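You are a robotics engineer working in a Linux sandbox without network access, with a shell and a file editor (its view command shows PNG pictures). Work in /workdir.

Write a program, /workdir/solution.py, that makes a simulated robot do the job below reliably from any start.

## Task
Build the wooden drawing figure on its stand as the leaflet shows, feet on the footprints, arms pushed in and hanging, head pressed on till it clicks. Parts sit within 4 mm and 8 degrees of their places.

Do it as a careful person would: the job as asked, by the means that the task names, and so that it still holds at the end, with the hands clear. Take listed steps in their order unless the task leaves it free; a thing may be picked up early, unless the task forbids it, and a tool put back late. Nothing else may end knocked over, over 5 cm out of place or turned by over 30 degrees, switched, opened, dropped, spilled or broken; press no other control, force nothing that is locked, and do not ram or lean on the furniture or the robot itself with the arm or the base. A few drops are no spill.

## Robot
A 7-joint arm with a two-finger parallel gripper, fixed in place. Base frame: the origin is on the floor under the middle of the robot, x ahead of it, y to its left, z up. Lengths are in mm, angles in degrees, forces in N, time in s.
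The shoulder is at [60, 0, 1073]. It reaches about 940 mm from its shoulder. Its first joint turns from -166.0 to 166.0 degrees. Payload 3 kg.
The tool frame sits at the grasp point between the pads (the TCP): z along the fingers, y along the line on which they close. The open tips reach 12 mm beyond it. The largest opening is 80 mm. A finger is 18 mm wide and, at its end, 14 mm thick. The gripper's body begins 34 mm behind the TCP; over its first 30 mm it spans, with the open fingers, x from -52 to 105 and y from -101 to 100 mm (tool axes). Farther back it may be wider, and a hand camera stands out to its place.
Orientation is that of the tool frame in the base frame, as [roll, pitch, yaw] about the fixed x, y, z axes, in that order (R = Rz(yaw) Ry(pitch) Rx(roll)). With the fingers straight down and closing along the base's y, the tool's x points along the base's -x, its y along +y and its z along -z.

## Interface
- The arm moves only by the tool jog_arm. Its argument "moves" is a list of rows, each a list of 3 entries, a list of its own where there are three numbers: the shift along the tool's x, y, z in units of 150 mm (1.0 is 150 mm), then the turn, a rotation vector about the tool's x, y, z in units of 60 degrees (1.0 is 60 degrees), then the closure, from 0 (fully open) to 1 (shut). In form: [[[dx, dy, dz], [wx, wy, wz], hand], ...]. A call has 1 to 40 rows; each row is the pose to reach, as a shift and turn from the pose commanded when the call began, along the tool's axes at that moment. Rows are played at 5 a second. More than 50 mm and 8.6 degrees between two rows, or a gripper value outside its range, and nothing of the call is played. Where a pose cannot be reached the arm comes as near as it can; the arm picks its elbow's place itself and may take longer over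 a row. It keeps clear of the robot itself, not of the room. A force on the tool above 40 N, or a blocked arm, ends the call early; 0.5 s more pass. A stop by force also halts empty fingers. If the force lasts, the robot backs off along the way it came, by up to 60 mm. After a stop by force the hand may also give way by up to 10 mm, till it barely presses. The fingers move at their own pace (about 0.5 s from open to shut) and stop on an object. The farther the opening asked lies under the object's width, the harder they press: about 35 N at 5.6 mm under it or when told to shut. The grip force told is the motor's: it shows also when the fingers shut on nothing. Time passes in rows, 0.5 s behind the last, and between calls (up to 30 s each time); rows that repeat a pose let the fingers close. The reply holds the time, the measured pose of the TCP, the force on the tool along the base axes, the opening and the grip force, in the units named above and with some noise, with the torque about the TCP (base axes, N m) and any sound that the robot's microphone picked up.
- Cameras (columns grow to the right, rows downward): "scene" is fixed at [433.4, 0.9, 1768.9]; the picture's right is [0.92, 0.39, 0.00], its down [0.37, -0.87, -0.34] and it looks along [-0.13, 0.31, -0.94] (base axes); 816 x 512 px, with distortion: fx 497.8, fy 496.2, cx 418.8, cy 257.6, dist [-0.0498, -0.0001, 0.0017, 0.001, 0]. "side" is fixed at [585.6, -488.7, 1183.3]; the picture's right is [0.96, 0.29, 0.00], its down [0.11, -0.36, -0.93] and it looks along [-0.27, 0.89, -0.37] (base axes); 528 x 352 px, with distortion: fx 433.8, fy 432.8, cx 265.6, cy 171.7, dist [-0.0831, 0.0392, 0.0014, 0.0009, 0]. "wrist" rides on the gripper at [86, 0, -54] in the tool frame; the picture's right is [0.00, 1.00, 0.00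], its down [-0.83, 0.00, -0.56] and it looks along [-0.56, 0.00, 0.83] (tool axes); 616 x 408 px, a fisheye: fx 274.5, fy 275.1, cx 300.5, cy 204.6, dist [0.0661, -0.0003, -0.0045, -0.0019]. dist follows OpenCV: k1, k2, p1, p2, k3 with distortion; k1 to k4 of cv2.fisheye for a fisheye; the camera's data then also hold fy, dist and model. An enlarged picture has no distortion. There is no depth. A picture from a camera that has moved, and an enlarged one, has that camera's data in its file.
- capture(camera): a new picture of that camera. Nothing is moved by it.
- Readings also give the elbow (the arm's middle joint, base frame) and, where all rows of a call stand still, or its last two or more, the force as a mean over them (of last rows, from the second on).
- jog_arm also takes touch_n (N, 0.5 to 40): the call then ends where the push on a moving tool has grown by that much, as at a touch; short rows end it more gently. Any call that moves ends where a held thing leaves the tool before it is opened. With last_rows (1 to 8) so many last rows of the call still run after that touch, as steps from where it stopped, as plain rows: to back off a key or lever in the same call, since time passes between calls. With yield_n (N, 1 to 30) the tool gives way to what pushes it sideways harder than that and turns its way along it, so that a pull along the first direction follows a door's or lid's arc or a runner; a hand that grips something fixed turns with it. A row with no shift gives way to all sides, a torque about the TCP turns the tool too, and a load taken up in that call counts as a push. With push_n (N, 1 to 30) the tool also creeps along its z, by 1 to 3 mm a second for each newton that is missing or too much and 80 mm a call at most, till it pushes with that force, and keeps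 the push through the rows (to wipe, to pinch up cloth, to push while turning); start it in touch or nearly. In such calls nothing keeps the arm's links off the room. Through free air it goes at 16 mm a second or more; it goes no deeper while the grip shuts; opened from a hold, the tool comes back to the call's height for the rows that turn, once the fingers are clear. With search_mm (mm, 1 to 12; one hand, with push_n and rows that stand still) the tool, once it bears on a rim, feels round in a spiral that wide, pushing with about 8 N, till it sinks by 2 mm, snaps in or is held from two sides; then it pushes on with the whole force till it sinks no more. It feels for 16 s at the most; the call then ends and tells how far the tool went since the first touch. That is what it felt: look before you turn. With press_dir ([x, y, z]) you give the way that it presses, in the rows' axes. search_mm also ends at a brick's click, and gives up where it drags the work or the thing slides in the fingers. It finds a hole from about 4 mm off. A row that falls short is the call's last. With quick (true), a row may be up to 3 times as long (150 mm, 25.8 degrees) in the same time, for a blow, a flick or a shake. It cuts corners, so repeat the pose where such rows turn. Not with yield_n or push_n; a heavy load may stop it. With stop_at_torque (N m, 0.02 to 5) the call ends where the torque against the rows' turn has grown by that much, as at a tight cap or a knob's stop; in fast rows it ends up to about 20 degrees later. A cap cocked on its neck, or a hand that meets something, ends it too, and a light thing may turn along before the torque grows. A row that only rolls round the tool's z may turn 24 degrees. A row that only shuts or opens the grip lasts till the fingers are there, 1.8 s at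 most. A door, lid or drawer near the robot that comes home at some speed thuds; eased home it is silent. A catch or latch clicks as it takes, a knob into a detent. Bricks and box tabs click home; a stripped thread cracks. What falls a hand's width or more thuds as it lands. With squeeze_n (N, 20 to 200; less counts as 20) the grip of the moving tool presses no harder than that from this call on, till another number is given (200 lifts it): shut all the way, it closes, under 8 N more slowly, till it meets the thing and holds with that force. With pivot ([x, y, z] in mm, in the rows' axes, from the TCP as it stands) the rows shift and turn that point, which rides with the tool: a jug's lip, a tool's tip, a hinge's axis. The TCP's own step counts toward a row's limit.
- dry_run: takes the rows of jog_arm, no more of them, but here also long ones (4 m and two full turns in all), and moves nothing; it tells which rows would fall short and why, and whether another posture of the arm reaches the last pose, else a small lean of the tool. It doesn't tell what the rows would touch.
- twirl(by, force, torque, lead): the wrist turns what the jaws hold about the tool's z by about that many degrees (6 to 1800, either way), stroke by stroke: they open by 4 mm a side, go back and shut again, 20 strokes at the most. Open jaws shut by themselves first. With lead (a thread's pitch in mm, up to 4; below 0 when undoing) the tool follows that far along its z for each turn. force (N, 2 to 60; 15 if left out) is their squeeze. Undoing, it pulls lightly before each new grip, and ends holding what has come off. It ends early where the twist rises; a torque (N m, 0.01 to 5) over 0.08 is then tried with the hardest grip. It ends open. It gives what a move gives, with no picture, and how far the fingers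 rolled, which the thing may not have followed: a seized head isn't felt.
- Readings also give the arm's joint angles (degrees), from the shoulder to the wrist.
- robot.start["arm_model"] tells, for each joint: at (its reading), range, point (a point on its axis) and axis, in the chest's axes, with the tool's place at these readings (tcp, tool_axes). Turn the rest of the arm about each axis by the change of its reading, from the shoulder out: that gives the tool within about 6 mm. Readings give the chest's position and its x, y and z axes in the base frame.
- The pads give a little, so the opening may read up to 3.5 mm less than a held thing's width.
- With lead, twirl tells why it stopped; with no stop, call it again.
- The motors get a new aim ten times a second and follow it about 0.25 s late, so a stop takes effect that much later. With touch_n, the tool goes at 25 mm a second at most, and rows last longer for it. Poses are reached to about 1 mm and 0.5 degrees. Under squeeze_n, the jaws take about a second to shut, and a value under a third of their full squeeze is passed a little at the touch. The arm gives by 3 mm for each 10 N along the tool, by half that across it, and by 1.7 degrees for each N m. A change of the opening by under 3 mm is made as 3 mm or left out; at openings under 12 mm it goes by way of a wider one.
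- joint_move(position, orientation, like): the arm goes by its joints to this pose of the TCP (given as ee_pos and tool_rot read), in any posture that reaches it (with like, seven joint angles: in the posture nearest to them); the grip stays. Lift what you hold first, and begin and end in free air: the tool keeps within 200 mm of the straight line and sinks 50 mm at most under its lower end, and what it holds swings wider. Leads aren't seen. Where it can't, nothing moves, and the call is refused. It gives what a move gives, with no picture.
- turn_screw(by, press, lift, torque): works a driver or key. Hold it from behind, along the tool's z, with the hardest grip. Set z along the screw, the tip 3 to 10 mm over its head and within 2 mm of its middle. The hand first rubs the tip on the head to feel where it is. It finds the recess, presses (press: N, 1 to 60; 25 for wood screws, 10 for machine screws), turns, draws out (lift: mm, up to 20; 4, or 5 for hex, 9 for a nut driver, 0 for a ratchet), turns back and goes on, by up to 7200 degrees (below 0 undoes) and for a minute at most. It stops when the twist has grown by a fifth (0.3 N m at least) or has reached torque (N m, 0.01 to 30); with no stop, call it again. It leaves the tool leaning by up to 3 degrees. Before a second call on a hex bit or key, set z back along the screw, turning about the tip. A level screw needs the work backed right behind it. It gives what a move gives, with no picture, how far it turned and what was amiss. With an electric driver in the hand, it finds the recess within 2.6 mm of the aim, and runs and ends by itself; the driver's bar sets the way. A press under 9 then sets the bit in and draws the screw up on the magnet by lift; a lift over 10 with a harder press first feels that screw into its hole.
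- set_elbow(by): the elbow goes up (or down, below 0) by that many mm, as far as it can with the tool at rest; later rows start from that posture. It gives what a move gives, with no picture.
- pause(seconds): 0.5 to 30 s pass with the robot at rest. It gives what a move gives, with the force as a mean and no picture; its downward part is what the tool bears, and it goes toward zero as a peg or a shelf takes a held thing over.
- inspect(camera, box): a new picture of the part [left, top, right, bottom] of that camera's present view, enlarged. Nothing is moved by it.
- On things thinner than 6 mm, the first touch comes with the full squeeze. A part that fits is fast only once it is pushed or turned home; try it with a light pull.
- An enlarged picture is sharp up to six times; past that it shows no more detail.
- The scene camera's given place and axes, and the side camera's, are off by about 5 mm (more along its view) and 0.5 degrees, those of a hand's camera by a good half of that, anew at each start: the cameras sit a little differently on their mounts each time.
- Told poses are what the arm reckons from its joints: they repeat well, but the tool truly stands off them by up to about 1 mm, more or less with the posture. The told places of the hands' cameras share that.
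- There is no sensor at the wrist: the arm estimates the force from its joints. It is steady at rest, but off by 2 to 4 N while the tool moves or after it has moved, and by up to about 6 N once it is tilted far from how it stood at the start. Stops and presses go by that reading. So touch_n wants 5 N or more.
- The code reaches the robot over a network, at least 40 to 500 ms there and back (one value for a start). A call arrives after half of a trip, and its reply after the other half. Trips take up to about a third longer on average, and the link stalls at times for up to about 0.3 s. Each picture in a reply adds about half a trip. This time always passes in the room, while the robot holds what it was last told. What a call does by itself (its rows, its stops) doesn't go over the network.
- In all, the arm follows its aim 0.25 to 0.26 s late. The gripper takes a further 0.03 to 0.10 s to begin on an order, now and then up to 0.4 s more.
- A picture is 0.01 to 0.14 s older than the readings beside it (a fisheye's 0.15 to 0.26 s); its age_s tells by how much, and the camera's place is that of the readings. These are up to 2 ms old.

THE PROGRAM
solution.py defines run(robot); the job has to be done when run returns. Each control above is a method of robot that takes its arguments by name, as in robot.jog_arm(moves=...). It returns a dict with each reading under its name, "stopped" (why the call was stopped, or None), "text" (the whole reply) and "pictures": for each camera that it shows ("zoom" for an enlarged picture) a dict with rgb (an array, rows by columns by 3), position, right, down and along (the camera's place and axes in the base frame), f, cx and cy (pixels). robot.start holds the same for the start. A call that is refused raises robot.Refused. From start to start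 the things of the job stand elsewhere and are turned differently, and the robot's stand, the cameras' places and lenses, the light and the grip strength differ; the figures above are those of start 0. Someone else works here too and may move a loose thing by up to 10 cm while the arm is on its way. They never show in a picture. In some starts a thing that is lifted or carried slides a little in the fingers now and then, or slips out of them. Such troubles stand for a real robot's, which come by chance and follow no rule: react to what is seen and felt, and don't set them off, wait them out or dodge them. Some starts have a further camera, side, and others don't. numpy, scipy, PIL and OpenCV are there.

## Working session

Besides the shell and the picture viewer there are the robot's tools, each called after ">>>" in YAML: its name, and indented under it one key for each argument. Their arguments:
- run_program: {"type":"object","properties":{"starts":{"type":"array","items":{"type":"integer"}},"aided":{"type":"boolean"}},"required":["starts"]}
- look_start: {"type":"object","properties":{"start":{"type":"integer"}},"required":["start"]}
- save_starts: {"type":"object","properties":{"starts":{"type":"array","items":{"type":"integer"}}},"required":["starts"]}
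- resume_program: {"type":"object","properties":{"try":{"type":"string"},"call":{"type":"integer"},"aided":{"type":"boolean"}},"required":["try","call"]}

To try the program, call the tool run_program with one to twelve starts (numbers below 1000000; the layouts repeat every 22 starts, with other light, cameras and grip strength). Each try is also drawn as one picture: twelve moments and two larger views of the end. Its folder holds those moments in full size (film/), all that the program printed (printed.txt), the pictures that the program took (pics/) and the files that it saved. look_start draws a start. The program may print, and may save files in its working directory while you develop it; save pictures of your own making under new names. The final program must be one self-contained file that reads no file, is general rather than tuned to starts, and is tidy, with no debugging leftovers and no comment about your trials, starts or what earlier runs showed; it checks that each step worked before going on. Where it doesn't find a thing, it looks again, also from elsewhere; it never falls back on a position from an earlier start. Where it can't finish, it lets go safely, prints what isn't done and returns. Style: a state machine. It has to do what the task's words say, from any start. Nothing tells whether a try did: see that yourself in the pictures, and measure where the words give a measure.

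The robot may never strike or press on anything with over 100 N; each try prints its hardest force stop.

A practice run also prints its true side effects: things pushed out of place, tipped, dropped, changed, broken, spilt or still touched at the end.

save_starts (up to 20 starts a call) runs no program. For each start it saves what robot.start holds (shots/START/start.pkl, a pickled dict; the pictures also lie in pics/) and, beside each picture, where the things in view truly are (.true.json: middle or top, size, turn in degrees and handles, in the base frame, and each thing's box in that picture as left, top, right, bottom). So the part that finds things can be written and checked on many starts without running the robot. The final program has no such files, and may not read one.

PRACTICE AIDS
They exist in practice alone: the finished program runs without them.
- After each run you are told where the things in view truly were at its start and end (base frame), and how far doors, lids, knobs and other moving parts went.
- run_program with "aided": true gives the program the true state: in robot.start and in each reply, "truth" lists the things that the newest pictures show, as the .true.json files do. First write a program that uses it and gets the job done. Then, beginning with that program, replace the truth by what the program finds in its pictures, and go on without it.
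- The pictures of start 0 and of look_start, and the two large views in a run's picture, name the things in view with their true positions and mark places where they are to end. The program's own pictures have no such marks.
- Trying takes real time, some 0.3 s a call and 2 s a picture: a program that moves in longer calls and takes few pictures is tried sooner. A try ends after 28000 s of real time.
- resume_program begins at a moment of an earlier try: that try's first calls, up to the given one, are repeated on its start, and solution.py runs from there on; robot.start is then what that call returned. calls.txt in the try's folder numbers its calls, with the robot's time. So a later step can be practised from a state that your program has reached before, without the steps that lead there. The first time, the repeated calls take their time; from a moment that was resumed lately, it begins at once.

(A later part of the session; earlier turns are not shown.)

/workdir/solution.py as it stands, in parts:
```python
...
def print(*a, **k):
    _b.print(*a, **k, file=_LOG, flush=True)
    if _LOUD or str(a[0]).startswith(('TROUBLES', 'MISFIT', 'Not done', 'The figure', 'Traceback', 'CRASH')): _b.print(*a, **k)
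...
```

>>> run_program:
  starts: [58,59,66,67,68,69,71,73,75,76,78,79]

```text
start 58: the program ran to its end; ended at 1479 s after 1082 calls; force stops 0; side effects: none; picture: runs/053_start58/film.png
truly, at the start (base frame, mm): figure stand middle [527.0, 87.0, 761.0], turned -96.0 degrees; wooden lower leg middle [420.0, 348.0, 799.0], turned 160.0 degrees; wooden thigh middle [612.0, 421.0, 791.0], turned -90.0 degrees; wooden arm middle [451.0, -340.0, 753.0], turned 23.0 degrees; wooden lower leg middle [445.0, 515.0, 799.0], turned -119.0 degrees; wooden thigh middle [628.0, 488.0, 791.0], turned -137.0 degrees; wooden arm middle [605.0, -326.0, 755.0], turned 163.0 degrees; wooden hip block middle [544.0, -325.0, 784.0], turned -52.0 degrees; wooden waist ball middle [520.0, 544.0, 755.0], turned 26.0 degrees; wooden chest block middle [629.0, -139.0, 786.0], turned -18.0 degrees; wooden head middle [554.0, -205.0, 762.0], turned 142.0 degrees; leg parts board middle [553.0, 405.0, 749.0], turned -90.0 degrees
truly, at the end (base frame, mm): figure stand middle [527.0, 87.0, 761.0], turned -96.0 degrees; wooden lower leg middle [516.0, 105.0, 812.0], turned -95.0 degrees; wooden thigh middle [525.0, 70.0, 888.0], turned 9.0 degrees; wooden arm middle [524.0, 57.0, 954.0], turned 85.0 degrees; wooden lower leg middle [513.0, 71.0, 812.0], turned -96.0 degrees; wooden thigh middle [528.0, 104.0, 888.0], turned -36.0 degrees; wooden arm middle [529.0, 119.0, 954.0], turned -95.0 degrees; wooden hip block middle [527.0, 87.0, 952.0], turned -97.0 degrees; wooden waist ball middle [527.0, 87.0, 960.0], turned 25.0 degrees; wooden chest block middle [527.0, 88.0, 1006.0], turned -95.0 degrees; wooden head middle [527.0, 88.0, 1057.0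], turned -28.0 degrees; drawing figure leaflet middle [837.0, 103.0, 873.0], turned -89.0 degrees
TROUBLES ['487 choose: the chest block cannot be gripped where it is', '581 choose: the head cannot be gripped where it is']
MISFIT {'left lower leg': [0.5, 0.1], 'right lower leg': [0.6, 1.1], 'left thigh': [0.5, 0.0], 'right thigh': [0.0, 0.0], 'hip block': [-0.7, -0.7], 'waist ball': [-0.1, 0.0], 'chest block': [0.6, 0.8], 'head': [-0.3, 0.0], 'left arm': [-1.4, 0.1], 'right arm': [-0.7, 0.1]}
The figure is built.

start 59: the program ran to its end; ended at 1159 s after 883 calls; force stops 0; side effects: none; picture: runs/053_start59/film.png
truly, at the start (base frame, mm): figure stand middle [355.0, 459.0, 761.0], turned -64.0 degrees; wooden lower leg middle [146.0, 552.0, 799.0], turned -115.0 degrees; wooden thigh middle [3.0, 820.0, 752.0], turned -135.0 degrees; wooden arm middle [541.0, 286.0, 756.0], turned 170.0 degrees; wooden lower leg middle [130.0, 778.0, 799.0], turned -119.0 degrees; wooden thigh middle [88.0, 676.0, 791.0], turned 139.0 degrees; wooden arm middle [643.0, 160.0, 755.0], turned 38.0 degrees; wooden hip block middle [597.0, 256.0, 784.0], turned -154.0 degrees; wooden waist ball middle [35.0, 594.0, 755.0], turned -72.0 degrees; wooden chest block middle [719.0, 243.0, 786.0], turned -163.0 degrees; wooden head middle [578.0, 165.0, 762.0], turned 116.0 degrees
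truly, at the end (base frame, mm): figure stand middle [355.0, 459.0, 761.0], turned -64.0 degrees; wooden lower leg middle [337.0, 468.0, 812.0], turned -63.0 degrees; wooden thigh middle [363.0, 443.0, 888.0], turned -130.0 degrees; wooden arm middle [341.0, 488.0, 954.0], turned -63.0 degrees; wooden lower leg middle [352.0, 438.0, 812.0], turned -64.0 degrees; wooden thigh middle [348.0, 474.0, 888.0], turned -153.0 degrees; wooden arm middle [370.0, 430.0, 954.0], turned 116.0 degrees; wooden hip block middle [356.0, 459.0, 952.0], turned -64.0 degrees; wooden waist ball middle [356.0, 459.0, 960.0], turned -3.0 degrees; wooden chest block middle [356.0, 459.0, 1006.0], turned -63.0 degrees; wooden head middle [356.0, 459.0, 1057.0], turned -29.0 degrees; drawing figure leaflet middle [605.0, 654.0, 873.0], turned -46.0 degrees; body parts board middle [583.0, 270.0, 820.0], turned -50.0 degrees
TROUBLES []
MISFIT {'right lower leg': [-0.9, 0.7], 'left lower leg': [-1.1, -0.6], 'right thigh': [0.5, 0.0], 'left thigh': [0.0, 0.0], 'hip block': [-0.9, 1.0], 'waist ball': [1.2, 0.0], 'chest block': [0.7, 1.9], 'head': [-0.3, 0.0], 'right arm': [0.2, -0.4], 'left arm': [0.1, -0.2]}
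The figure is built.

start 66: the program ran to its end; ended at 1311 s after 850 calls; force stops 0; side effects: none; picture: runs/053_start66/film.png
truly, at the start (base frame, mm): figure stand middle [384.0, 360.0, 761.0], turned -32.0 degrees; wooden lower leg middle [187.0, 592.0, 799.0], turned 89.0 degrees; wooden thigh middle [117.0, 540.0, 791.0], turned -82.0 degrees; wooden arm middle [524.0, 243.0, 756.0], turned -102.0 degrees; wooden lower leg middle [174.0, 711.0, 799.0], turned -113.0 degrees; wooden thigh middle [86.0, 738.0, 791.0], turned 71.0 degrees; wooden arm middle [494.0, 141.0, 756.0], turned 138.0 degrees; wooden hip block middle [636.0, 153.0, 784.0], turned -63.0 degrees; wooden waist ball middle [133.0, 461.0, 758.0], turned -126.0 degrees; wooden chest block middle [593.0, 50.0, 786.0], turned -36.0 degrees; wooden head middle [529.0, 103.0, 762.0], turned 14.0 degrees; leg parts board middle [140.0, 642.0, 749.0], turned -45.0 degrees
truly, at the end (base frame, mm): figure stand middle [384.0, 360.0, 761.0], turned -32.0 degrees; wooden lower leg middle [363.0, 359.0, 812.0], turned -32.0 degrees; wooden thigh middle [399.0, 351.0, 888.0], turned 92.0 degrees; wooden arm middle [409.0, 344.0, 954.0], turned 147.0 degrees; wooden lower leg middle [392.0, 341.0, 812.0], turned -32.0 degrees; wooden thigh middle [369.0, 370.0, 888.0], turned -83.0 degrees; wooden arm middle [358.0, 377.0, 954.0], turned -33.0 degrees; wooden hip block middle [384.0, 361.0, 952.0], turned -32.0 degrees; wooden waist ball middle [384.0, 361.0, 960.0], turned -26.0 degrees; wooden chest block middle [384.0, 361.0, 1006.0], turned -33.0 degrees; wooden head middle [384.0, 361.0, 1057.0], turned 5.0 degrees; drawing figure leaflet middle [580.0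, 609.0, 873.0], turned -47.0 degrees
TROUBLES []
MISFIT {'right lower leg': [0.4, -0.5], 'left lower leg': [0.2, -0.2], 'right thigh': [0.1, 0.0], 'left thigh': [1.2, 0.0], 'hip block': [-1.0, -1.9], 'waist ball': [0.2, 0.0], 'chest block': [0.6, -1.0], 'head': [-0.3, 0.0], 'left arm': [-1.3, -0.4], 'right arm': [-1.1, 0.3]}
The figure is built.

start 67: the program ran to its end; ended at 1304 s after 781 calls; force stops 0; side effects: none; picture: runs/053_start67/film.png
truly, at the start (base frame, mm): figure stand middle [395.0, 489.0, 761.0], turned -28.0 degrees; wooden lower leg middle [163.0, 815.0, 799.0], turned 68.0 degrees; wooden thigh middle [127.0, 629.0, 791.0], turned 129.0 degrees; wooden arm middle [711.0, 408.0, 756.0], turned 33.0 degrees; wooden lower leg middle [275.0, 776.0, 799.0], turned 6.0 degrees; wooden thigh middle [148.0, 740.0, 791.0], turned -123.0 degrees; wooden arm middle [687.0, 290.0, 756.0], turned -77.0 degrees; wooden hip block middle [547.0, 320.0, 784.0], turned 23.0 degrees; wooden waist ball middle [35.0, 779.0, 758.0], turned 157.0 degrees; wooden chest block middle [626.0, 138.0, 786.0], turned -71.0 degrees; wooden head middle [784.0, 294.0, 762.0], turned -95.0 degrees; body parts board middle [637.0, 287.0, 820.0], turned -45.0 degrees
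truly, at the end (base frame, mm): figure stand middle [395.0, 489.0, 761.0], turned -28.0 degrees; wooden lower leg middle [374.0, 486.0, 812.0], turned -27.0 degrees; wooden thigh middle [410.0, 481.0, 888.0], turned -135.0 degrees; wooden arm middle [423.0, 474.0, 954.0], turned 151.0 degrees; wooden lower leg middle [404.0, 470.0, 812.0], turned -28.0 degrees; wooden thigh middle [379.0, 497.0, 888.0], turned 89.0 degrees; wooden arm middle [365.0, 503.0, 954.0], turned -28.0 degrees; wooden hip block middle [395.0, 489.0, 952.0], turned 153.0 degrees; wooden waist ball middle [395.0, 489.0, 960.0], turned 103.0 degrees; wooden chest block middle [395.0, 489.0, 1006.0], turned -29.0 degrees; wooden head middle [395.0, 489.0, 1057.0], turned -42.0 degrees
TROUBLES []
MISFIT {'left lower leg': [-0.8, -0.4], 'right lower leg': [-0.7, 0.4], 'right thigh': [0.9, 0.0], 'left thigh': [0.8, 0.0], 'hip block': [-0.8, -0.7], 'waist ball': [0.1, 0.0], 'chest block': [0.4, -1.2], 'head': [-0.5, 0.0], 'left arm': [-0.8, 0.2], 'right arm': [1.1, 2.2]}
The figure is built.

start 68: the program ran to its end; ended at 1551 s after 1091 calls; force stops 0; side effects: none; picture: runs/053_start68/film.png
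truly, at the start (base frame, mm): figure stand middle [481.0, 146.0, 761.0], turned -112.0 degrees; wooden lower leg middle [367.0, 520.0, 799.0], turned -42.0 degrees; wooden thigh middle [445.0, 507.0, 791.0], turned 59.0 degrees; wooden arm middle [453.0, -234.0, 752.0], turned -37.0 degrees; wooden lower leg middle [581.0, 575.0, 799.0], turned -80.0 degrees; wooden thigh middle [539.0, 513.0, 791.0], turned 126.0 degrees; wooden arm middle [539.0, -119.0, 756.0], turned 31.0 degrees; wooden hip block middle [516.0, -200.0, 784.0], turned 97.0 degrees; wooden waist ball middle [599.0, 481.0, 758.0], turned 80.0 degrees; wooden chest block middle [389.0, -134.0, 786.0], turned 34.0 degrees; wooden head middle [595.0, -219.0, 762.0], turned -178.0 degrees; body parts board middle [496.0, -119.0, 820.0], turned -85.0 degrees
truly, at the end (base frame, mm): figure stand middle [481.0, 146.0, 761.0], turned -112.0 degrees; wooden lower leg middle [464.0, 135.0, 812.0], turned -112.0 degrees; wooden thigh middle [475.0, 130.0, 888.0], turned 156.0 degrees; wooden arm middle [494.0, 175.0, 954.0], turned -113.0 degrees; wooden lower leg middle [476.0, 167.0, 812.0], turned -112.0 degrees; wooden thigh middle [487.0, 163.0, 888.0], turned -145.0 degrees; wooden arm middle [469.0, 117.0, 954.0], turned 67.0 degrees; wooden hip block middle [481.0, 146.0, 952.0], turned -111.0 degrees; wooden waist ball middle [481.0, 146.0, 960.0], turned 28.0 degrees; wooden chest block middle [481.0, 146.0, 1006.0], turned 67.0 degrees; wooden head middle [481.0, 146.0, 1057.0], turned -14.0 degrees; body parts board middle [496.0, -119.0, 820.0], turned -85.0 degrees
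TROUBLES ['2 find_stand: the stand is not in sight', '484 approach: the chest block is not where it was', '859 carry: the part slipped out of the fingers']
MISFIT {'left lower leg': [-0.4, -0.6], 'right lower leg': [-0.2, 0.2], 'left thigh': [0.7, 0.0], 'right thigh': [1.3, 0.0], 'hip block': [-0.9, 0.8], 'waist ball': [-0.5, 0.0], 'chest block': [0.3, -1.4], 'head': [-0.5, 0.0], 'right arm': [-0.8, 0.2], 'left arm': [-0.6, 0.3]}
The figure is built.

start 69: the program ran to its end; ended at 1529 s after 902 calls; force stops 0; side effects: none; picture: runs/053_start69/film.png
truly, at the start (base frame, mm): figure stand middle [643.0, 126.0, 761.0], turned -94.0 degrees; wooden lower leg middle [698.0, 463.0, 799.0], turned -160.0 degrees; wooden thigh middle [521.0, 590.0, 791.0], turned -96.0 degrees; wooden arm middle [501.0, -211.0, 755.0], turned -160.0 degrees; wooden lower leg middle [655.0, 534.0, 799.0], turned -142.0 degrees; wooden thigh middle [582.0, 469.0, 791.0], turned 123.0 degrees; wooden arm middle [643.0, -164.0, 756.0], turned 147.0 degrees; wooden hip block middle [582.0, -179.0, 784.0], turned -99.0 degrees; wooden waist ball middle [523.0, 414.0, 758.0], turned 44.0 degrees; wooden chest block middle [668.0, -229.0, 786.0], turned -70.0 degrees; wooden head middle [735.0, -115.0, 762.0], turned 54.0 degrees; leg parts board middle [603.0, 505.0, 749.0], turned -90.0 degrees
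truly, at the end (base frame, mm): figure stand middle [643.0, 126.0, 761.0], turned -94.0 degrees; wooden lower leg middle [629.0, 110.0, 812.0], turned -94.0 degrees; wooden thigh middle [644.0, 143.0, 888.0], turned 142.0 degrees; wooden arm middle [645.0, 157.0, 954.0], turned -93.0 degrees; wooden lower leg middle [632.0, 144.0, 812.0], turned -94.0 degrees; wooden thigh middle [641.0, 109.0, 888.0], turned 92.0 degrees; wooden arm middle [641.0, 95.0, 954.0], turned 86.0 degrees; wooden hip block middle [643.0, 126.0, 952.0], turned 86.0 degrees; wooden waist ball middle [643.0, 126.0, 960.0], turned 38.0 degrees; wooden chest block middle [643.0, 126.0, 1006.0], turned -94.0 degrees; wooden head middle [643.0, 126.0, 1057.0], turned 36.0 degrees; drawing figure leaflet middle [891.0, 221.0, 873.0], turned -89.0 degrees; body parts board middle [597.0, -108.0, 820.0], turned -90.0 degrees
TROUBLES []
MISFIT {'left lower leg': [-0.2, -0.1], 'right lower leg': [-0.2, 0.2], 'left thigh': [0.8, 0.0], 'right thigh': [0.8, 0.0], 'hip block': [-1.1, 0.3], 'waist ball': [0.8, 0.0], 'chest block': [0.8, 0.9], 'head': [-0.3, 0.0], 'right arm': [-0.5, -0.3], 'left arm': [-1.3, -0.0]}
The figure is built.

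start 71: the program ran to its end; ended at 1187 s after 940 calls; force stops 0; side effects: none; picture: runs/053_start71/film.png
truly, at the start (base frame, mm): figure stand middle [506.0, -13.0, 761.0], turned -96.0 degrees; wooden lower leg middle [598.0, 330.0, 799.0], turned 84.0 degrees; wooden thigh middle [465.0, 308.0, 791.0], turned 96.0 degrees; wooden arm middle [474.0, -335.0, 756.0], turned 2.0 degrees; wooden lower leg middle [448.0, 552.0, 750.0], turned -109.0 degrees; wooden thigh middle [364.0, 377.0, 791.0], turned 71.0 degrees; wooden arm middle [612.0, -287.0, 756.0], turned 169.0 degrees; wooden hip block middle [579.0, -198.0, 784.0], turned 175.0 degrees; wooden waist ball middle [404.0, 261.0, 758.0], turned -108.0 degrees; wooden chest block middle [580.0, -369.0, 786.0], turned 48.0 degrees; wooden head middle [417.0, -294.0, 762.0], turned -74.0 degrees; leg parts board middle [503.0, 355.0, 749.0], turned -90.0 degrees
truly, at the end (base frame, mm): figure stand middle [506.0, -13.0, 761.0], turned -96.0 degrees; wooden lower leg middle [496.0, 5.0, 812.0], turned -95.0 degrees; wooden thigh middle [508.0, 4.0, 888.0], turned -140.0 degrees; wooden arm middle [503.0, -44.0, 954.0], turned 85.0 degrees; wooden lower leg middle [492.0, -29.0, 812.0], turned -95.0 degrees; wooden thigh middle [504.0, -31.0, 888.0], turned 32.0 degrees; wooden arm middle [510.0, 17.0, 954.0], turned -96.0 degrees; wooden hip block middle [506.0, -13.0, 952.0], turned 84.0 degrees; wooden waist ball middle [506.0, -13.0, 960.0], turned -80.0 degrees; wooden chest block middle [506.0, -13.0, 1006.0], turned 84.0 degrees; wooden head middle [506.0, -13.0, 1057.0], turned -41.0 degrees; drawing figure leaflet middle [785.0, 36.0, 873.0], turned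 -89.0 degrees; body parts board middle [498.0, -279.0, 820.0], turned -93.0 degrees
TROUBLES []
MISFIT {'right lower leg': [0.1, 0.7], 'left lower leg': [0.1, 0.6], 'left thigh': [0.5, 0.0], 'right thigh': [1.2, 0.0], 'hip block': [-1.3, -0.1], 'waist ball': [-0.0, 0.0], 'chest block': [0.7, 0.4], 'head': [-0.3, 0.0], 'left arm': [-1.6, -0.4], 'right arm': [-1.2, -0.2]}
The figure is built.

start 73: the program ran to its end; ended at 1236 s after 948 calls; force stops 0; side effects: none; picture: runs/053_start73/film.png
truly, at the start (base frame, mm): figure stand middle [278.0, 391.0, 761.0], turned -39.0 degrees; wooden lower leg middle [-27.0, 697.0, 799.0], turned 117.0 degrees; wooden thigh middle [69.0, 467.0, 791.0], turned -110.0 degrees; wooden arm middle [636.0, 144.0, 761.0], turned -170.0 degrees; wooden lower leg middle [65.0, 748.0, 799.0], turned -149.0 degrees; wooden thigh middle [178.0, 646.0, 791.0], turned 73.0 degrees; wooden arm middle [569.0, 201.0, 756.0], turned 139.0 degrees; wooden hip block middle [370.0, 190.0, 784.0], turned 1.0 degrees; wooden waist ball middle [114.0, 508.0, 758.0], turned 149.0 degrees; wooden chest block middle [615.0, 276.0, 786.0], turned 144.0 degrees; wooden head middle [540.0, 359.0, 762.0], turned 54.0 degrees; drawing figure leaflet middle [520.0, 600.0, 873.0], turned -42.0 degrees; body parts board middle [514.0, 215.0, 820.0], turned -44.0 degrees; leg parts board middle [69.0, 642.0, 749.0], turned -45.0 degrees
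truly, at the end (base frame, mm): figure stand middle [278.0, 391.0, 761.0], turned -39.0 degrees; wooden lower leg middle [283.0, 371.0, 812.0], turned -40.0 degrees; wooden thigh middle [291.0, 381.0, 888.0], turned -137.0 degrees; wooden arm middle [304.0, 372.0, 954.0], turned 141.0 degrees; wooden lower leg middle [257.0, 393.0, 812.0], turned -39.0 degrees; wooden thigh middle [264.0, 402.0, 888.0], turned -164.0 degrees; wooden arm middle [253.0, 412.0, 954.0], turned -38.0 degrees; wooden hip block middle [278.0, 391.0, 952.0], turned -38.0 degrees; wooden waist ball middle [278.0, 391.0, 960.0], turned 153.0 degrees; wooden chest block middle [278.0, 392.0, 1006.0], turned 141.0 degrees; wooden head middle [278.0, 392.0, 1057.0], turned 28.0 degrees; drawing figure leaflet middle [520.0, 600.0, 873.0], turned -42.0 degrees
TROUBLES ['536 check_hold: the head sits otherwise in the jaws than planned', '543 check_hold: the head sits otherwise in the jaws than planned']
MISFIT {'left lower leg': [0.2, -0.5], 'right lower leg': [0.2, 0.4], 'left thigh': [0.1, 0.0], 'right thigh': [0.1, 0.0], 'hip block': [-0.3, -0.3], 'waist ball': [0.3, 0.0], 'chest block': [0.5, 0.5], 'head': [-0.2, 0.0], 'left arm': [0.9, 0.3], 'right arm': [0.0, -0.4]}
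The figure is built.

start 75: the program ran to its end; ended at 1555 s after 1016 calls; force stops 0; side effects: none; picture: runs/053_start75/film.png
truly, at the start (base frame, mm): figure stand middle [405.0, 469.0, 761.0], turned -45.0 degrees; wooden lower leg middle [143.0, 807.0, 799.0], turned -171.0 degrees; wooden thigh middle [218.0, 735.0, 791.0], turned -45.0 degrees; wooden arm middle [616.0, 256.0, 756.0], turned 25.0 degrees; wooden lower leg middle [13.0, 662.0, 799.0], turned -20.0 degrees; wooden thigh middle [105.0, 600.0, 791.0], turned 147.0 degrees; wooden arm middle [671.0, 319.0, 756.0], turned 133.0 degrees; wooden hip block middle [528.0, 274.0, 784.0], turned -168.0 degrees; wooden waist ball middle [171.0, 479.0, 755.0], turned 14.0 degrees; wooden chest block middle [653.0, 172.0, 786.0], turned 13.0 degrees; wooden head middle [733.0, 252.0, 762.0], turned 114.0 degrees; leg parts board middle [175.0, 677.0, 749.0], turned -45.0 degrees
truly, at the end (base frame, mm): figure stand middle [405.0, 469.0, 761.0], turned -45.0 degrees; wooden lower leg middle [408.0, 449.0, 812.0], turned -46.0 degrees; wooden thigh middle [393.0, 481.0, 888.0], turned 75.0 degrees; wooden arm middle [383.0, 492.0, 954.0], turned -46.0 degrees; wooden lower leg middle [384.0, 472.0, 812.0], turned -45.0 degrees; wooden thigh middle [417.0, 457.0, 888.0], turned 118.0 degrees; wooden arm middle [427.0, 446.0, 954.0], turned 134.0 degrees; wooden hip block middle [406.0, 469.0, 952.0], turned -44.0 degrees; wooden waist ball middle [406.0, 469.0, 960.0], turned -175.0 degrees; wooden chest block middle [406.0, 469.0, 1006.0], turned -46.0 degrees; wooden head middle [406.0, 469.0, 1057.0], turned -65.0 degrees; drawing figure leaflet middle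 [592.0, 656.0, 873.0], turned -45.0 degrees; body parts board middle [594.0, 249.0, 820.0], turned -40.0 degrees
TROUBLES ['2 find_stand: the stand is not in sight', '466 set_on: nothing was felt where the seat should be', '827 check_hold: the arm sits otherwise in the jaws than planned', '833 check_hold: the arm sits otherwise in the jaws than planned']
MISFIT {'left lower leg': [-0.1, -0.4], 'right lower leg': [-0.1, -0.2], 'left thigh': [0.4, 0.0], 'right thigh': [0.9, 0.0], 'hip block': [-0.8, -0.4], 'waist ball': [0.3, 0.0], 'chest block': [0.5, -0.8], 'head': [-0.3, 0.0], 'right arm': [0.7, 0.2], 'left arm': [-0.9, 0.0]}
The figure is built.

start 76: the program ran to its end; ended at 1155 s after 910 calls; force stops 0; side effects: none; picture: runs/053_start76/film.png
truly, at the start (base frame, mm): figure stand middle [306.0, 438.0, 761.0], turned -63.0 degrees; wooden lower leg middle [30.0, 622.0, 799.0], turned -46.0 degrees; wooden thigh middle [23.0, 837.0, 791.0], turned 53.0 degrees; wooden arm middle [342.0, 215.0, 755.0], turned 154.0 degrees; wooden lower leg middle [178.0, 740.0, 799.0], turned 32.0 degrees; wooden thigh middle [91.0, 677.0, 791.0], turned -170.0 degrees; wooden arm middle [425.0, 239.0, 756.0], turned -172.0 degrees; wooden hip block middle [584.0, 209.0, 784.0], turned 14.0 degrees; wooden waist ball middle [47.0, 784.0, 758.0], turned 179.0 degrees; wooden chest block middle [474.0, 152.0, 786.0], turned -80.0 degrees; wooden head middle [541.0, 267.0, 762.0], turned -54.0 degrees; body parts board middle [475.0, 264.0, 820.0], turned -47.0 degrees; drawing figure leaflet middle [477.0, 710.0, 873.0], turned -43.0 degrees
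truly, at the end (base frame, mm): figure stand middle [306.0, 438.0, 761.0], turned -63.0 degrees; wooden lower leg middle [288.0, 448.0, 812.0], turned -62.0 degrees; wooden thigh middle [314.0, 423.0, 888.0], turned 18.0 degrees; wooden arm middle [321.0, 410.0, 954.0], turned 118.0 degrees; wooden lower leg middle [304.0, 417.0, 812.0], turned -62.0 degrees; wooden thigh middle [298.0, 453.0, 888.0], turned 173.0 degrees; wooden arm middle [292.0, 465.0, 954.0], turned -62.0 degrees; wooden hip block middle [307.0, 438.0, 952.0], turned -62.0 degrees; wooden waist ball middle [307.0, 438.0, 960.0], turned 156.0 degrees; wooden chest block middle [307.0, 438.0, 1006.0], turned -61.0 degrees; wooden head middle [307.0, 438.0, 1057.0], turned 22.0 degrees; body parts board middle [475.0, 264.0, 820.0], turned -47.0 degrees
TROUBLES ['2 find_stand: the stand is not in sight']
MISFIT {'right lower leg': [-0.5, 0.1], 'left lower leg': [-0.7, -0.2], 'left thigh': [0.7, 0.0], 'right thigh': [1.2, 0.0], 'hip block': [-0.9, -0.3], 'waist ball': [-0.3, 0.0], 'chest block': [0.3, 1.2], 'head': [-0.4, 0.0], 'right arm': [-1.8, -0.1], 'left arm': [-1.1, -0.5]}
The figure is built.

start 78: the program ran to its end; ended at 1301 s after 912 calls; force stops 0; side effects: none; picture: runs/053_start78/film.png
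truly, at the start (base frame, mm): figure stand middle [463.0, 385.0, 761.0], turned -47.0 degrees; wooden lower leg middle [171.0, 565.0, 799.0], turned 52.0 degrees; wooden thigh middle [42.0, 711.0, 753.0], turned -101.0 degrees; wooden arm middle [610.0, 249.0, 756.0], turned 156.0 degrees; wooden lower leg middle [233.0, 629.0, 799.0], turned -70.0 degrees; wooden thigh middle [326.0, 699.0, 791.0], turned -108.0 degrees; wooden arm middle [809.0, 238.0, 752.0], turned -16.0 degrees; wooden hip block middle [685.0, 171.0, 784.0], turned -60.0 degrees; wooden waist ball middle [130.0, 536.0, 758.0], turned 139.0 degrees; wooden chest block middle [555.0, 153.0, 786.0], turned 148.0 degrees; wooden head middle [736.0, 110.0, 762.0], turned -121.0 degrees; leg parts board middle [211.0, 642.0, 749.0], turned -45.0 degrees
truly, at the end (base frame, mm): figure stand middle [463.0, 385.0, 761.0], turned -47.0 degrees; wooden lower leg middle [466.0, 365.0, 812.0], turned -47.0 degrees; wooden thigh middle [475.0, 373.0, 888.0], turned 138.0 degrees; wooden arm middle [486.0, 362.0, 954.0], turned 133.0 degrees; wooden lower leg middle [443.0, 389.0, 812.0], turned -46.0 degrees; wooden thigh middle [451.0, 398.0, 888.0], turned 125.0 degrees; wooden arm middle [441.0, 410.0, 954.0], turned -46.0 degrees; wooden hip block middle [464.0, 386.0, 952.0], turned -46.0 degrees; wooden waist ball middle [464.0, 386.0, 960.0], turned -128.0 degrees; wooden chest block middle [464.0, 386.0, 1006.0], turned 134.0 degrees; wooden head middle [464.0, 386.0, 1057.0], turned -55.0 degrees
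TROUBLES ['2 find_stand: the stand is not in sight']
MISFIT {'left lower leg': [0.6, -0.8], 'right lower leg': [0.7, -0.1], 'right thigh': [0.3, 0.0], 'left thigh': [0.2, 0.0], 'hip block': [-0.6, 0.3], 'waist ball': [0.0, 0.0], 'chest block': [0.6, 0.9], 'head': [-0.3, 0.0], 'left arm': [0.4, -0.4], 'right arm': [1.1, -0.7]}
The figure is built.

start 79: the program ran to its end; ended at 1387 s after 1092 calls; force stops 0; side effects: none; picture: runs/053_start79/film.png
truly, at the start (base frame, mm): figure stand middle [421.0, 420.0, 761.0], turned -57.0 degrees; wooden lower leg middle [128.0, 756.0, 799.0], turned -124.0 degrees; wooden thigh middle [210.0, 470.0, 753.0], turned 40.0 degrees; wooden arm middle [688.0, 172.0, 752.0], turned 2.0 degrees; wooden lower leg middle [174.0, 633.0, 799.0], turned -48.0 degrees; wooden thigh middle [52.0, 604.0, 791.0], turned 0.0 degrees; wooden arm middle [588.0, 237.0, 756.0], turned 149.0 degrees; wooden hip block middle [685.0, 346.0, 784.0], turned 94.0 degrees; wooden waist ball middle [106.0, 573.0, 758.0], turned 53.0 degrees; wooden chest block middle [600.0, 106.0, 786.0], turned -47.0 degrees; wooden head middle [474.0, 239.0, 762.0], turned 117.0 degrees; body parts board middle [616.0, 238.0, 820.0], turned -49.0 degrees
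truly, at the end (base frame, mm): figure stand middle [421.0, 420.0, 761.0], turned -57.0 degrees; wooden lower leg middle [421.0, 399.0, 812.0], turned -57.0 degrees; wooden thigh middle [431.0, 405.0, 888.0], turned -42.0 degrees; wooden arm middle [404.0, 447.0, 954.0], turned -56.0 degrees; wooden lower leg middle [402.0, 427.0, 812.0], turned -55.0 degrees; wooden thigh middle [412.0, 434.0, 888.0], turned 172.0 degrees; wooden arm middle [440.0, 394.0, 954.0], turned 124.0 degrees; wooden hip block middle [422.0, 420.0, 952.0], turned -56.0 degrees; wooden waist ball middle [422.0, 420.0, 960.0], turned 42.0 degrees; wooden chest block middle [422.0, 420.0, 1006.0], turned -56.0 degrees; wooden head middle [422.0, 420.0, 1057.0], turned -30.0 degrees; body parts board middle [616.0, 237.0, 820.0], turned -49.0 degrees; drawing figure leaflet middle [596.0, 654.0, 873.0], turned -45.0 degrees
TROUBLES ['324 carry: the part slipped out of the fingers', '637 take: the part slipped out of the fingers', '849 check_hold: the arm sits otherwise in the jaws than planned']
MISFIT {'left lower leg': [-0.5, -1.1], 'right lower leg': [-0.3, 1.6], 'left thigh': [1.0, 0.0], 'right thigh': [0.7, 0.0], 'hip block': [-1.1, -0.5], 'waist ball': [0.0, 0.0], 'chest block': [0.5, 0.8], 'head': [-0.3, 0.0], 'right arm': [0.1, -0.3], 'left arm': [-1.0, 0.2]}
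The figure is built.
```

```bash
cd /workdir; ls; wc -l src/*.py; cat dev/build.sh; awk 'length>120' src/*.py | head; python3 -m pyflakes --version
```

```text
dev
pics
runs
shots
solution.py
src
start0
   296 src/a_head.py
    71 src/b_chain.py
   253 src/c_vision.py
   264 src/d_find.py
   187 src/e_room.py
   105 src/e_tell.py
   233 src/f_hand.py
   372 src/g_plan.py
   613 src/h_job.py
  2394 total
#!/bin/bash
# build.sh final | dev [extra python] | resume RUNDIR CALL STATE [extra python]
cd /workdir
cat src/[a-y]_*.py > solution.py
[ "$1" = final ] && exit
cat dev/wrap.py >> solution.py
if [ "$1" = resume ]; then
  f=$(ls runs/$2*/s$(printf %04d $3)_$4.xz runs/$2*/*/s$(printf %04d $3)_$4.xz 2>/dev/null | head -1)
  echo "_RESUME = ($3, '$(base64 -w0 $f)')" >> solution.py; echo "$5" >> solution.py
else echo "$2" >> solution.py; fi
python -c "import ast;ast.parse(open('solution.py').read())"
python3.13: No module named pyflakes
```

```bash
cd /workdir; dev/build.sh final; python - <<'E'
import ast,re
src=open('solution.py').read()
t=ast.parse(src)
defs={}
for n in t.body:
    if isinstance(n,(ast.FunctionDef,ast.ClassDef)):
        defs[n.name]=n.lineno
        if isinstance(n,ast.ClassDef):
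            for m in n.body:
                if isinstance(m,ast.FunctionDef): defs[m.name]=m.lineno
    elif isinstance(n,ast.Assign):
        for tg in n.targets:
            for x in ast.walk(tg):
                if isinstance(x,ast.Name): defs[x.id]=n.lineno
    elif isinstance(n,(ast.Import,ast.ImportFrom)):
        for a in n.names: defs[(a.asname or a.name).split('.')[0]]=n.lineno
for k,v in defs.items():
    c=len(re.findall(r'\b'+re.escape(k)+r'\b',src))
    if c<2: print('unused',k,v)
# unused locals
for f in ast.walk(t):
    if isinstance(f,ast.FunctionDef):
        st={};ld=set()
        for x in ast.walk(f):
            if isinstance(x,ast.Name):
                if isinstance(x.ctx,ast.Store): st.setdefault(x.id,x.lineno)
                else: ld.add(x.id)
        for a in f.args.args:
            st.setdefault(a.arg,f.lineno)
        for k,v in st.items():
            if k not in ld and k not in('_','self'): print('local',f.name,k,v)
# attributes stored never loaded
st={};ld=set()
for x in ast.walk(t):
    if isinstance(x,ast.Attribute):
        if isinstance(x.ctx,ast.Store): st.setdefault(x.attr,x.lineno)
        else: ld.add(x.attr)
for k,v in st.items():
    if k not in ld: print('attr',k,v)
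E
grep -n -i -E 'trial|start [0-9]|debug|todo|truth|open\(|earlier run|tried|seen in' solution.py | head -30; grep -n 'print(' solution.py
```

```text
200:# The ways a part can rest: what points up then, and the step in degrees at which its heading is tried.
1706:def ways_into_open(room, part, points):
1755:    handles = [(body.mean(0), ways_into_open(room, part, part.skin))]
1758:        handles.append((end, ways_into_open(room, part, part.skin[np.linalg.norm(part.skin - end, axis=1) < 25])))
2313:                raise Trouble(f"the {missing[0]} is not to be seen in its place")
1803:                print(f"{state.__name__}: {trouble}")
2388:        print("Not done: " + "; ".join(faults) + "." if faults else "The figure is built.")
```

```bash
cd /workdir; cat src/a_head.py src/b_chain.py
```

```text
"""Builds the wooden drawing figure on its stand.

Things are found and measured by matching their known outlines to pictures of the hand camera. A state machine
then takes the parts in the leaflet's order: look, grip, measure the part in the hand, put it on, check it.
Lengths are in mm, angles in degrees, forces in N. A pose is a 4 x 4 matrix, in the base frame unless named otherwise.
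"""
import copy
import math
from collections import Counter
from dataclasses import dataclass, replace
from itertools import product

import cv2
import numpy as np
from scipy import ndimage
from scipy.spatial import ConvexHull, cKDTree
from scipy.spatial.transform import Rotation

X, Y, Z = np.eye(3)


# ---------------------------------------------------------------------------------------------------- geometry

def unit(v):
    return np.asarray(v, float) / np.linalg.norm(v)


def heading(azimuth):
    return np.array([math.cos(math.radians(azimuth)), math.sin(math.radians(azimuth)), 0.0])


def azimuth_of(v):
    return math.degrees(math.atan2(v[1], v[0]))


def angle_between(a, b):
    return math.degrees(math.acos(np.clip(unit(a) @ unit(b), -1, 1)))


def pose(p=(0, 0, 0), R=np.eye(3)):
    T = np.eye(4)
    T[:3, :3], T[:3, 3] = R, p
    return T


def shift(x=0.0, y=0.0, z=0.0):
    return pose((x, y, z))


def moved(T, by):
    return pose(by) @ T


def turn(axis, degrees, about=(0, 0, 0)):
    R = Rotation.from_rotvec(np.multiply(axis, degrees), degrees=True).as_matrix()
    return pose(about - R @ about, R)


def axes(z, x):
    """The rotation with this z axis whose x axis is nearest to x."""
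    z = unit(z)
    x = unit(x - z * (x @ z))
    return np.column_stack([x, np.cross(z, x), z])


def apply(T, points):
    """Points moved by a pose, or by each of several poses."""
    moved_points = np.asarray(points, float) @ np.swapaxes(T[..., :3, :3], -1, -2)
    return moved_points + (T[:3, 3] if T.ndim == 2 else T[:, None, :3, 3])


def invert(T):
    return pose(-T[:3, :3].T @ T[:3, 3], T[:3, :3].T)


def rotation_vector(R):
    return Rotation.from_matrix(R).as_rotvec(degrees=True)


def backed(tools, distance):
    return tools @ shift(z=-distance)


def line(start, end, step=8):
    """The poses on a straight way, with the end's attitude."""
    way = (start - end)[:3, 3]
    return np.array([moved(end, way * share) for share in np.linspace(1, 0, int(np.linalg.norm(way) / step) + 2)])


def ring(axis, radius, count):
    """Shifts all round, square to an axis."""
    return [axes(axis, unit((1, 2, 3))) @ heading(360 * i / count) * radius for i in range(count)]


def grid(*ticks):
    return np.stack(np.meshgrid(*ticks, indexing="ij"), -1).reshape(-1, len(ticks))


def box(low, high):
    return grid(*zip(low, high)).astype(float)


def lathe(*rings, at=(0, 0, 0)):
    """Points of a convex turned body; a ring is (z, radius) or (z, half width along x, half width along y)."""
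    a = np.linspace(0, 2 * np.pi, 40, endpoint=False)
    return np.vstack([np.column_stack([r[1] * np.cos(a), r[-1] * np.sin(a), np.full(len(a), r[0])])
                      for r in rings]) + at


def peg(root, tip):
    return lathe((root, 3.5), (tip - 1.7, 3.5), (tip, 2.35))


class Shape:
    """A body made of convex pieces, in its own frame."""

    def __init__(self, *pieces, cell=3.0):
        self.pieces = pieces
        self.corners = np.vstack(pieces)
        self.low, self.high = self.corners.min(0), self.corners.max(0)
        self.middle = (self.low + self.high) / 2
        self.radius = np.linalg.norm(self.corners - self.middle, axis=1).max()
        self.faces = [ConvexHull(p, qhull_options="QJ").equations for p in pieces]
        cells = grid(*[np.arange(m - cell * n, m + cell * n + 1, cell)
                       for m, n in zip(self.middle, np.ceil((self.high - self.middle) / cell) + 3)])
        depth, normal = self.distance(cells)
        self.inside = cells[depth < 0]
        self.around = cells[(depth > 1.5 * cell) & (depth < 3 * cell)]
        near = np.abs(depth) < cell * 0.6
        self.skin = cells[near] - depth[near, None] * normal[near]

    def distance(self, points):
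        """How far points lie outside the body (about), and the outward direction there."""
        depth, normal = np.full(len(points), np.inf), np.zeros((len(points), 3))
        for faces in self.faces:
            gaps = points @ faces[:, :3].T + faces[:, 3]
            face, gap = gaps.argmax(1), gaps.max(1)
            nearer = gap < depth
            depth[nearer], normal[nearer] = gap[nearer], faces[face[nearer], :3]
        return depth, normal


@dataclass(eq=False)
class Thing:
    kind: str
    T: np.ndarray

    @property
    def shape(self):
        return SHAPES[self.kind]

    @property
    def middle(self):
        return apply(self.T, self.shape.middle)

    @property
    def corners(self):
        return apply(self.T, self.shape.corners)

    @property
    def pieces(self):
        return [apply(self.T, p) for p in self.shape.pieces]

    @property
    def skin(self):
        return apply(self.T, self.shape.skin)


# ---------------------------------------------------------------------------------------------------- the kit
# A part's frame: the origin in the mouth of its hole, z up as built, toes towards -y. An arm's origin is in its
# shoulder ball, with the peg along x. The stand's origin is on its top, between the pins.

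HALF_FOOT = np.array([[7.9, 10.6, 0], [10.1, -19.1, 0], [5.2, -34.6, 0], [6.5, 10.7, 11], [8.6, -6.4, 10.2],
                      [9.4, -20.8, 6.9], [5.5, -34.5, 4.9]])
SHAPES = {
    "lower leg": Shape(np.vstack([HALF_FOOT, HALF_FOOT * [-1, 1, 1]]),
                       lathe((10.5, 5), (13.1, 7.1), (16.7, 8), (19.1, 7.5), (21.2, 6.5)),
                       lathe((21.2, 6.7), (40, 8.85), (59.5, 10.5), (71, 9.3)),
                       lathe((70.5, 7.6), (72.4, 8.7), (77.8, 9.45), (81.2, 8.95), (83.9, 7.1)), peg(83.9, 100)),
    "thigh": Shape(lathe((0, 9.3), (20, 11.2), (44.7, 12.5), (56.7, 10.5)),
                   lathe((56.7, 8.4), (60.3, 10.1), (63.6, 10.45), (67.7, 9.55), (70.8, 7.2)), peg(70.8, 84.9)),
    "hip block": Shape(lathe((0, 26.5), (3, 28.95), (11.1, 29.4), (24.1, 26.85), (31.6, 23.15), (33.8, 20.2))
                       * [1, 0.62, 1], peg(33.8, 70)),
    "waist ball": Shape(lathe((0, 14.65), (5, 16.55), (9, 17), (13, 16.55), (18, 14.55))),
    "chest block": Shape(lathe((0, 20.7), (19, 27), (40.2, 30.9), (53.5, 30.6), (58.6, 26), (62.8, 6.4))
                         * [1, 0.6, 1], peg(62, 73.8)),
    "head": Shape(lathe((0, 7.52), (11, 7.52)),
                  lathe((11, 7.55), (15, 11), (23.8, 14.15), (34, 15.5), (43, 14.3), (49.6, 10.45), (52.6, 4.8))),
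    "arm": Shape(lathe(*[(11 * math.sin(a), 11 * math.cos(a)) for a in np.linspace(-1.4, 1.4, 11)]),
                 peg(8, 27)[:, [2, 0, 1]],
                 lathe((-8, 7.4), (-21.6, 8.3), (-56, 6.5)), lathe((-56, 6.4), (-67, 6.7), (-80, 6), (-108, 4.1)),
                 lathe((-108, 3, 4.5), (-117.3, 3.7, 8.7), (-128, 2.9, 6.4), (-132, 0.9, 2.2))),
    "stand": Shape(lathe((-22, 72), (0, 72)), *[lathe((0, 3), (20, 3), at=(x, 0, 0)) for x in (-17, 17)], cell=5),
    "board": Shape(box((-130, -150, -9), (130, 150, 0)), cell=8),
    "hanger": Shape(box((-12, -12, 0), (12, 12, 128)), box((-30.5, -12, 128), (30.5, 12, 152)), cell=4),
    "leaflet": Shape(np.vstack([box((-210, 0, 0), (210, 4, 0)), box((-210, 189, 265), (210, 193, 265))]), cell=12),
}
FOOTPRINTS = [lathe((0, 12.1, 26.1), at=(x, -12, 0)) for x in (-17, 17)]
ROUND = ("thigh", "waist ball", "head")
# The ways a part can rest: what points up then, and the step in degrees at which its heading is tried.
RESTING = {
    "lower leg": [(Z, 15), ((1, 0.15, 0), 12), ((-1, 0.15, 0), 12), (-Y, 12)],
    "thigh": [(Z, 360), ((1, 0, -0.03), 12)],
    "hip block": [(Z, 15), (Y, 15)],
    "waist ball": [(Z, 360), ((0.5, 0, 0.87), 45), (X, 30)],
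    "chest block": [(Z, 15), ((0, 1, 0.1), 15)],
    "head": [((0.97, 0, 0.22), 15), (Z, 360)],
    "arm": [((-0.25, 0.97, 0), 8), ((-0.25, -0.97, 0), 8), (X, 8), ((0.7, 0.7, 0), 8), ((0.7, -0.7, 0), 8)],
}
HANGER_ON_BOARD = shift(-20, 75)
BOARD_PINS = np.vstack([lathe((3, 3), (9, 3), at=(x, y, 0))[::10]
                        for x, y in ((-3, 14), (75, 23), (-8, -86), (71, -81))])


@dataclass
class Site:
    """Where a part may be gripped: a height on its axis and its width there. The jaws may have any heading round the
    axis unless `spins` are given (at 0 they close along y), and are square to it unless `skew` says otherwise.
    The place lies `aside` of the axis along x."""
    height: float
    width: float
    cost: float = 0
    spins: tuple = ()
    skew: float = 0
    aside: float = 0


GRIP_SITES = {
    "lower leg": [Site(69, 21), Site(56, 21.5, 0.1), Site(42, 19.5, 0.5), Site(93, 7, 1.5), Site(96, 7, 2.5)],
    "thigh": [Site(52, 25), Site(43, 25.5), Site(28, 24.5, 0.4), Site(79, 7, 1.5), Site(82, 7, 2.5)],
    "hip block": [Site(47, 7), Site(58, 7, 0.3), Site(16, 37, 0.4, (0, 180)), Site(14, 59, 1, (90, 270))],
    "waist ball": [Site(9, 34), *[Site(9, 34.5, 1.5, skew=a) for a in (-30, 30)], Site(9, 18, 3, (0,), 90)],
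    "chest block": [Site(44, 37, 0, (0, 180)), Site(32, 37, 0.5, (0, 180)), Site(44, 62, 0.6, (90, 270)),
                    Site(69, 7, 2)],
    "head": [Site(33, 31), Site(26.3, 54, 4, skew=90)],
    "arm": [Site(-30, 17, 0.3), Site(-44, 16), Site(-55, 14.5), Site(-66, 13.5), Site(-76, 13.5, 0.15),
            Site(-88, 12.5, 0.5), Site(-100, 11, 1.2), Site(-118, 8, 3, (90, 270)), Site(-15, 16, 3)],
}
ARM_PEG_SITES = [Site(0, 7, 0, (90,), 90, 20), Site(0, 7, 0, (270,), -90, 20)]
MOST_TWIST = {"arm": 45, "thigh": 45, "lower leg": 45, "head": 30}


@dataclass(eq=False)
class Slot:
    """A place in the figure: its pose on the stand, the slots whose pegs or holes take it, and the way in."""
    name: str
    kind: str
    T: np.ndarray
    carriers: tuple
    travel: float

    @property
    def axis(self):
        """The direction in which the part comes off, in its own frame."""
        return -X if self.kind == "arm" else Z

    @property
    def joint(self):
        """The point of the part that meets its carrier first: its peg's tip or its hole's mouth."""
        return 27 * X if self.kind == "arm" else 0 * Z


SIDES = {"right": -1, "left": 1}
STEPS = [
    [Slot(f"{side} lower leg", "lower leg", shift(17 * s), (), 20) for side, s in SIDES.items()],
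    [Slot(f"{side} thigh", "thigh", shift(17 * s, 0, 84), (f"{side} lower leg",), 16) for side, s in SIDES.items()],
    [Slot("hip block", "hip block", shift(z=155), ("right thigh", "left thigh"), 14)],
    [Slot("waist ball", "waist ball", shift(z=189), ("hip block",), 36)],
    [Slot("chest block", "chest block", shift(z=207), ("hip block",), 18)],
    [Slot("head", "head", shift(z=269), ("chest block",), 12)],
    [Slot(f"{side} arm", "arm", shift(42 * s, 0, 252.9) @ turn(Z, 90 + 90 * s), ("chest block",), 16)
     for side, s in SIDES.items()],
]
SLOTS = {slot.name: slot for step in STEPS for slot in step}

NOMINAL_TABLE_HEIGHT = 741
TALLEST_THING = 280
TRANSIT_MARGIN = 18
RELEASE_PLAY = 8
TWIST_PLAY = 4
LAST_LOOK = 45
BACK_OFF = 75
EMPTY_GAP = 2
FINGER_REACH = 11.5
NUDGE_GAP = 1
NUDGE_LEANS = (0, 15, -15, 30, -30, 45, -45, 58, -58)
CAMERA = pose((86, 0, -54), axes((-0.5624, 0, 0.8269), Y))
START_HEIGHT = 1150
SURE_SUPPORT = 0.8
GOOD_SUPPORT = 0.6
FAIR_SUPPORT = 0.5
LEAST_SUPPORT = 0.35
AWKWARD_COST = 6.5
HOPELESS_COST = 10
MOST_SETBACKS = 16
MOST_COLLISIONS = 2


# ---------------------------------------------------------------------------------------------------- kinematics

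class Chain:
    """The arm's joints: where the links are, and which angles give a pose."""

    def __init__(self, start):
        model = start["arm_model"]
        chest = np.array(start["chest position"], float)
        self.at = np.array(model["at"], float)
        self.low, self.high = np.array(model["range"], float).T
        self.point = np.array(model["point"], float) + chest
        self.axis = np.array([unit(axis) for axis in model["axis"]])
        self.cross = np.array([np.cross(np.eye(3), axis) for axis in self.axis])
        self.tool = pose(model["tcp"] + chest, Rotation.from_matrix(np.transpose(model["tool_axes"])).as_matrix())

    def forward(self, q):
        """Tool poses, and each joint's point and axis, for rows of angles."""
        change = np.radians(np.atleast_2d(q) - self.at)
        R, t = np.tile(np.eye(3), (len(change), 1, 1)), np.zeros((len(change), 3))
        points, directions = [], []
        for j, K in enumerate(self.cross):
            points.append(R @ self.point[j] + t)
            directions.append(R @ self.axis[j])
            sin, cos = np.sin(change[:, j, None, None]), np.cos(change[:, j, None, None])
            R = R @ (np.eye(3) + sin * K + (1 - cos) * (K @ K))
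            t = points[-1] - R @ self.point[j]
        T = np.tile(np.eye(4), (len(change), 1, 1))
        T[:, :3, :3], T[:, :3, 3] = R, t
        return T @ self.tool, np.stack(points, 1), np.stack(directions, 1)

    def strain(self, q):
        """How far a posture is from an easy one, with the elbow up and not far back, and no joint near its end."""
        room = np.minimum(q - self.low, self.high - q)
        elbow_back = -np.sin(np.radians(q[..., 1])) * np.cos(np.radians(q[..., 0]))
        return (np.sum((np.clip(25 - room, 0, None) / 15) ** 2, -1) + (np.clip(elbow_back - 0.5, 0, None) / 0.1) ** 2
                + (q[..., 2] / 70) ** 2 + (q[..., 4] / 130) ** 2)

    def solve(self, goals, seeds, ease=True, steps=45):
        """Angles for each goal from each seed, and whether they reach it."""
        q = np.array(seeds, float)
        goals = np.broadcast_to(goals, (len(q), 4, 4))
        for step in range(steps + 1):
            T, points, directions = self.forward(q)
            miss = np.hstack([(goals[:, :3, 3] - T[:, :3, 3]) / 300,
                              Rotation.from_matrix(goals[:, :3, :3] @ T[:, :3, :3].transpose(0, 2, 1)).as_rotvec()])
            size = np.linalg.norm(miss, axis=1)
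            if step == steps:
                return q, size < 0.002
            Jt = np.concatenate([np.cross(directions, T[:, None, :3, 3] - points) / 300, directions], 2)
            J = Jt.transpose(0, 2, 1)
            inverse = Jt @ np.linalg.inv(J @ Jt + 0.002 * np.eye(6))
            move = np.degrees(inverse @ (miss * np.minimum(1, 0.5 / (size + 1e-9))[:, None])[..., None])[..., 0]
            if ease and step < steps - 8:
                slope = self.strain(q[:, None] + np.eye(7)) - self.strain(q[:, None] - np.eye(7))
                move -= ((np.eye(7) - inverse @ J) @ np.clip(120 * slope, -8, 8)[..., None])[..., 0]
            q = np.clip(q + move, self.low + 2, self.high - 2)

    def postures(self, goals, dislike):
        """The best posture for each goal, by its strain and by `dislike`, and its strain (infinite where none)."""
        goals = np.reshape(goals, (-1, 4, 4))
        wrist = goals[:, :3, 3] - 210 * goals[:, :3, 2] - self.point[0]
        seeds = np.array([[0, 10, 0, 120, roll, bend, last] for roll, bend in ((0, 50), (80, 60), (-80, 60))
                          for last in (-150, -45, 60)], float)
        q = np.tile(seeds, (len(goals), 1, 1))
        q[:, :, 0] = np.degrees(np.arctan2(wrist[:, 1], wrist[:, 0]))[:, None]
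        q, good = self.solve(np.repeat(goals, len(seeds), 0), q.reshape(-1, 7))
        cost = np.where(good, self.strain(q), np.inf).reshape(len(goals), -1)
        best, rows = (cost + dislike(q).reshape(cost.shape)).argmin(1), np.arange(len(goals))
        return q.reshape(len(goals), -1, 7)[rows, best], cost[rows, best]
```

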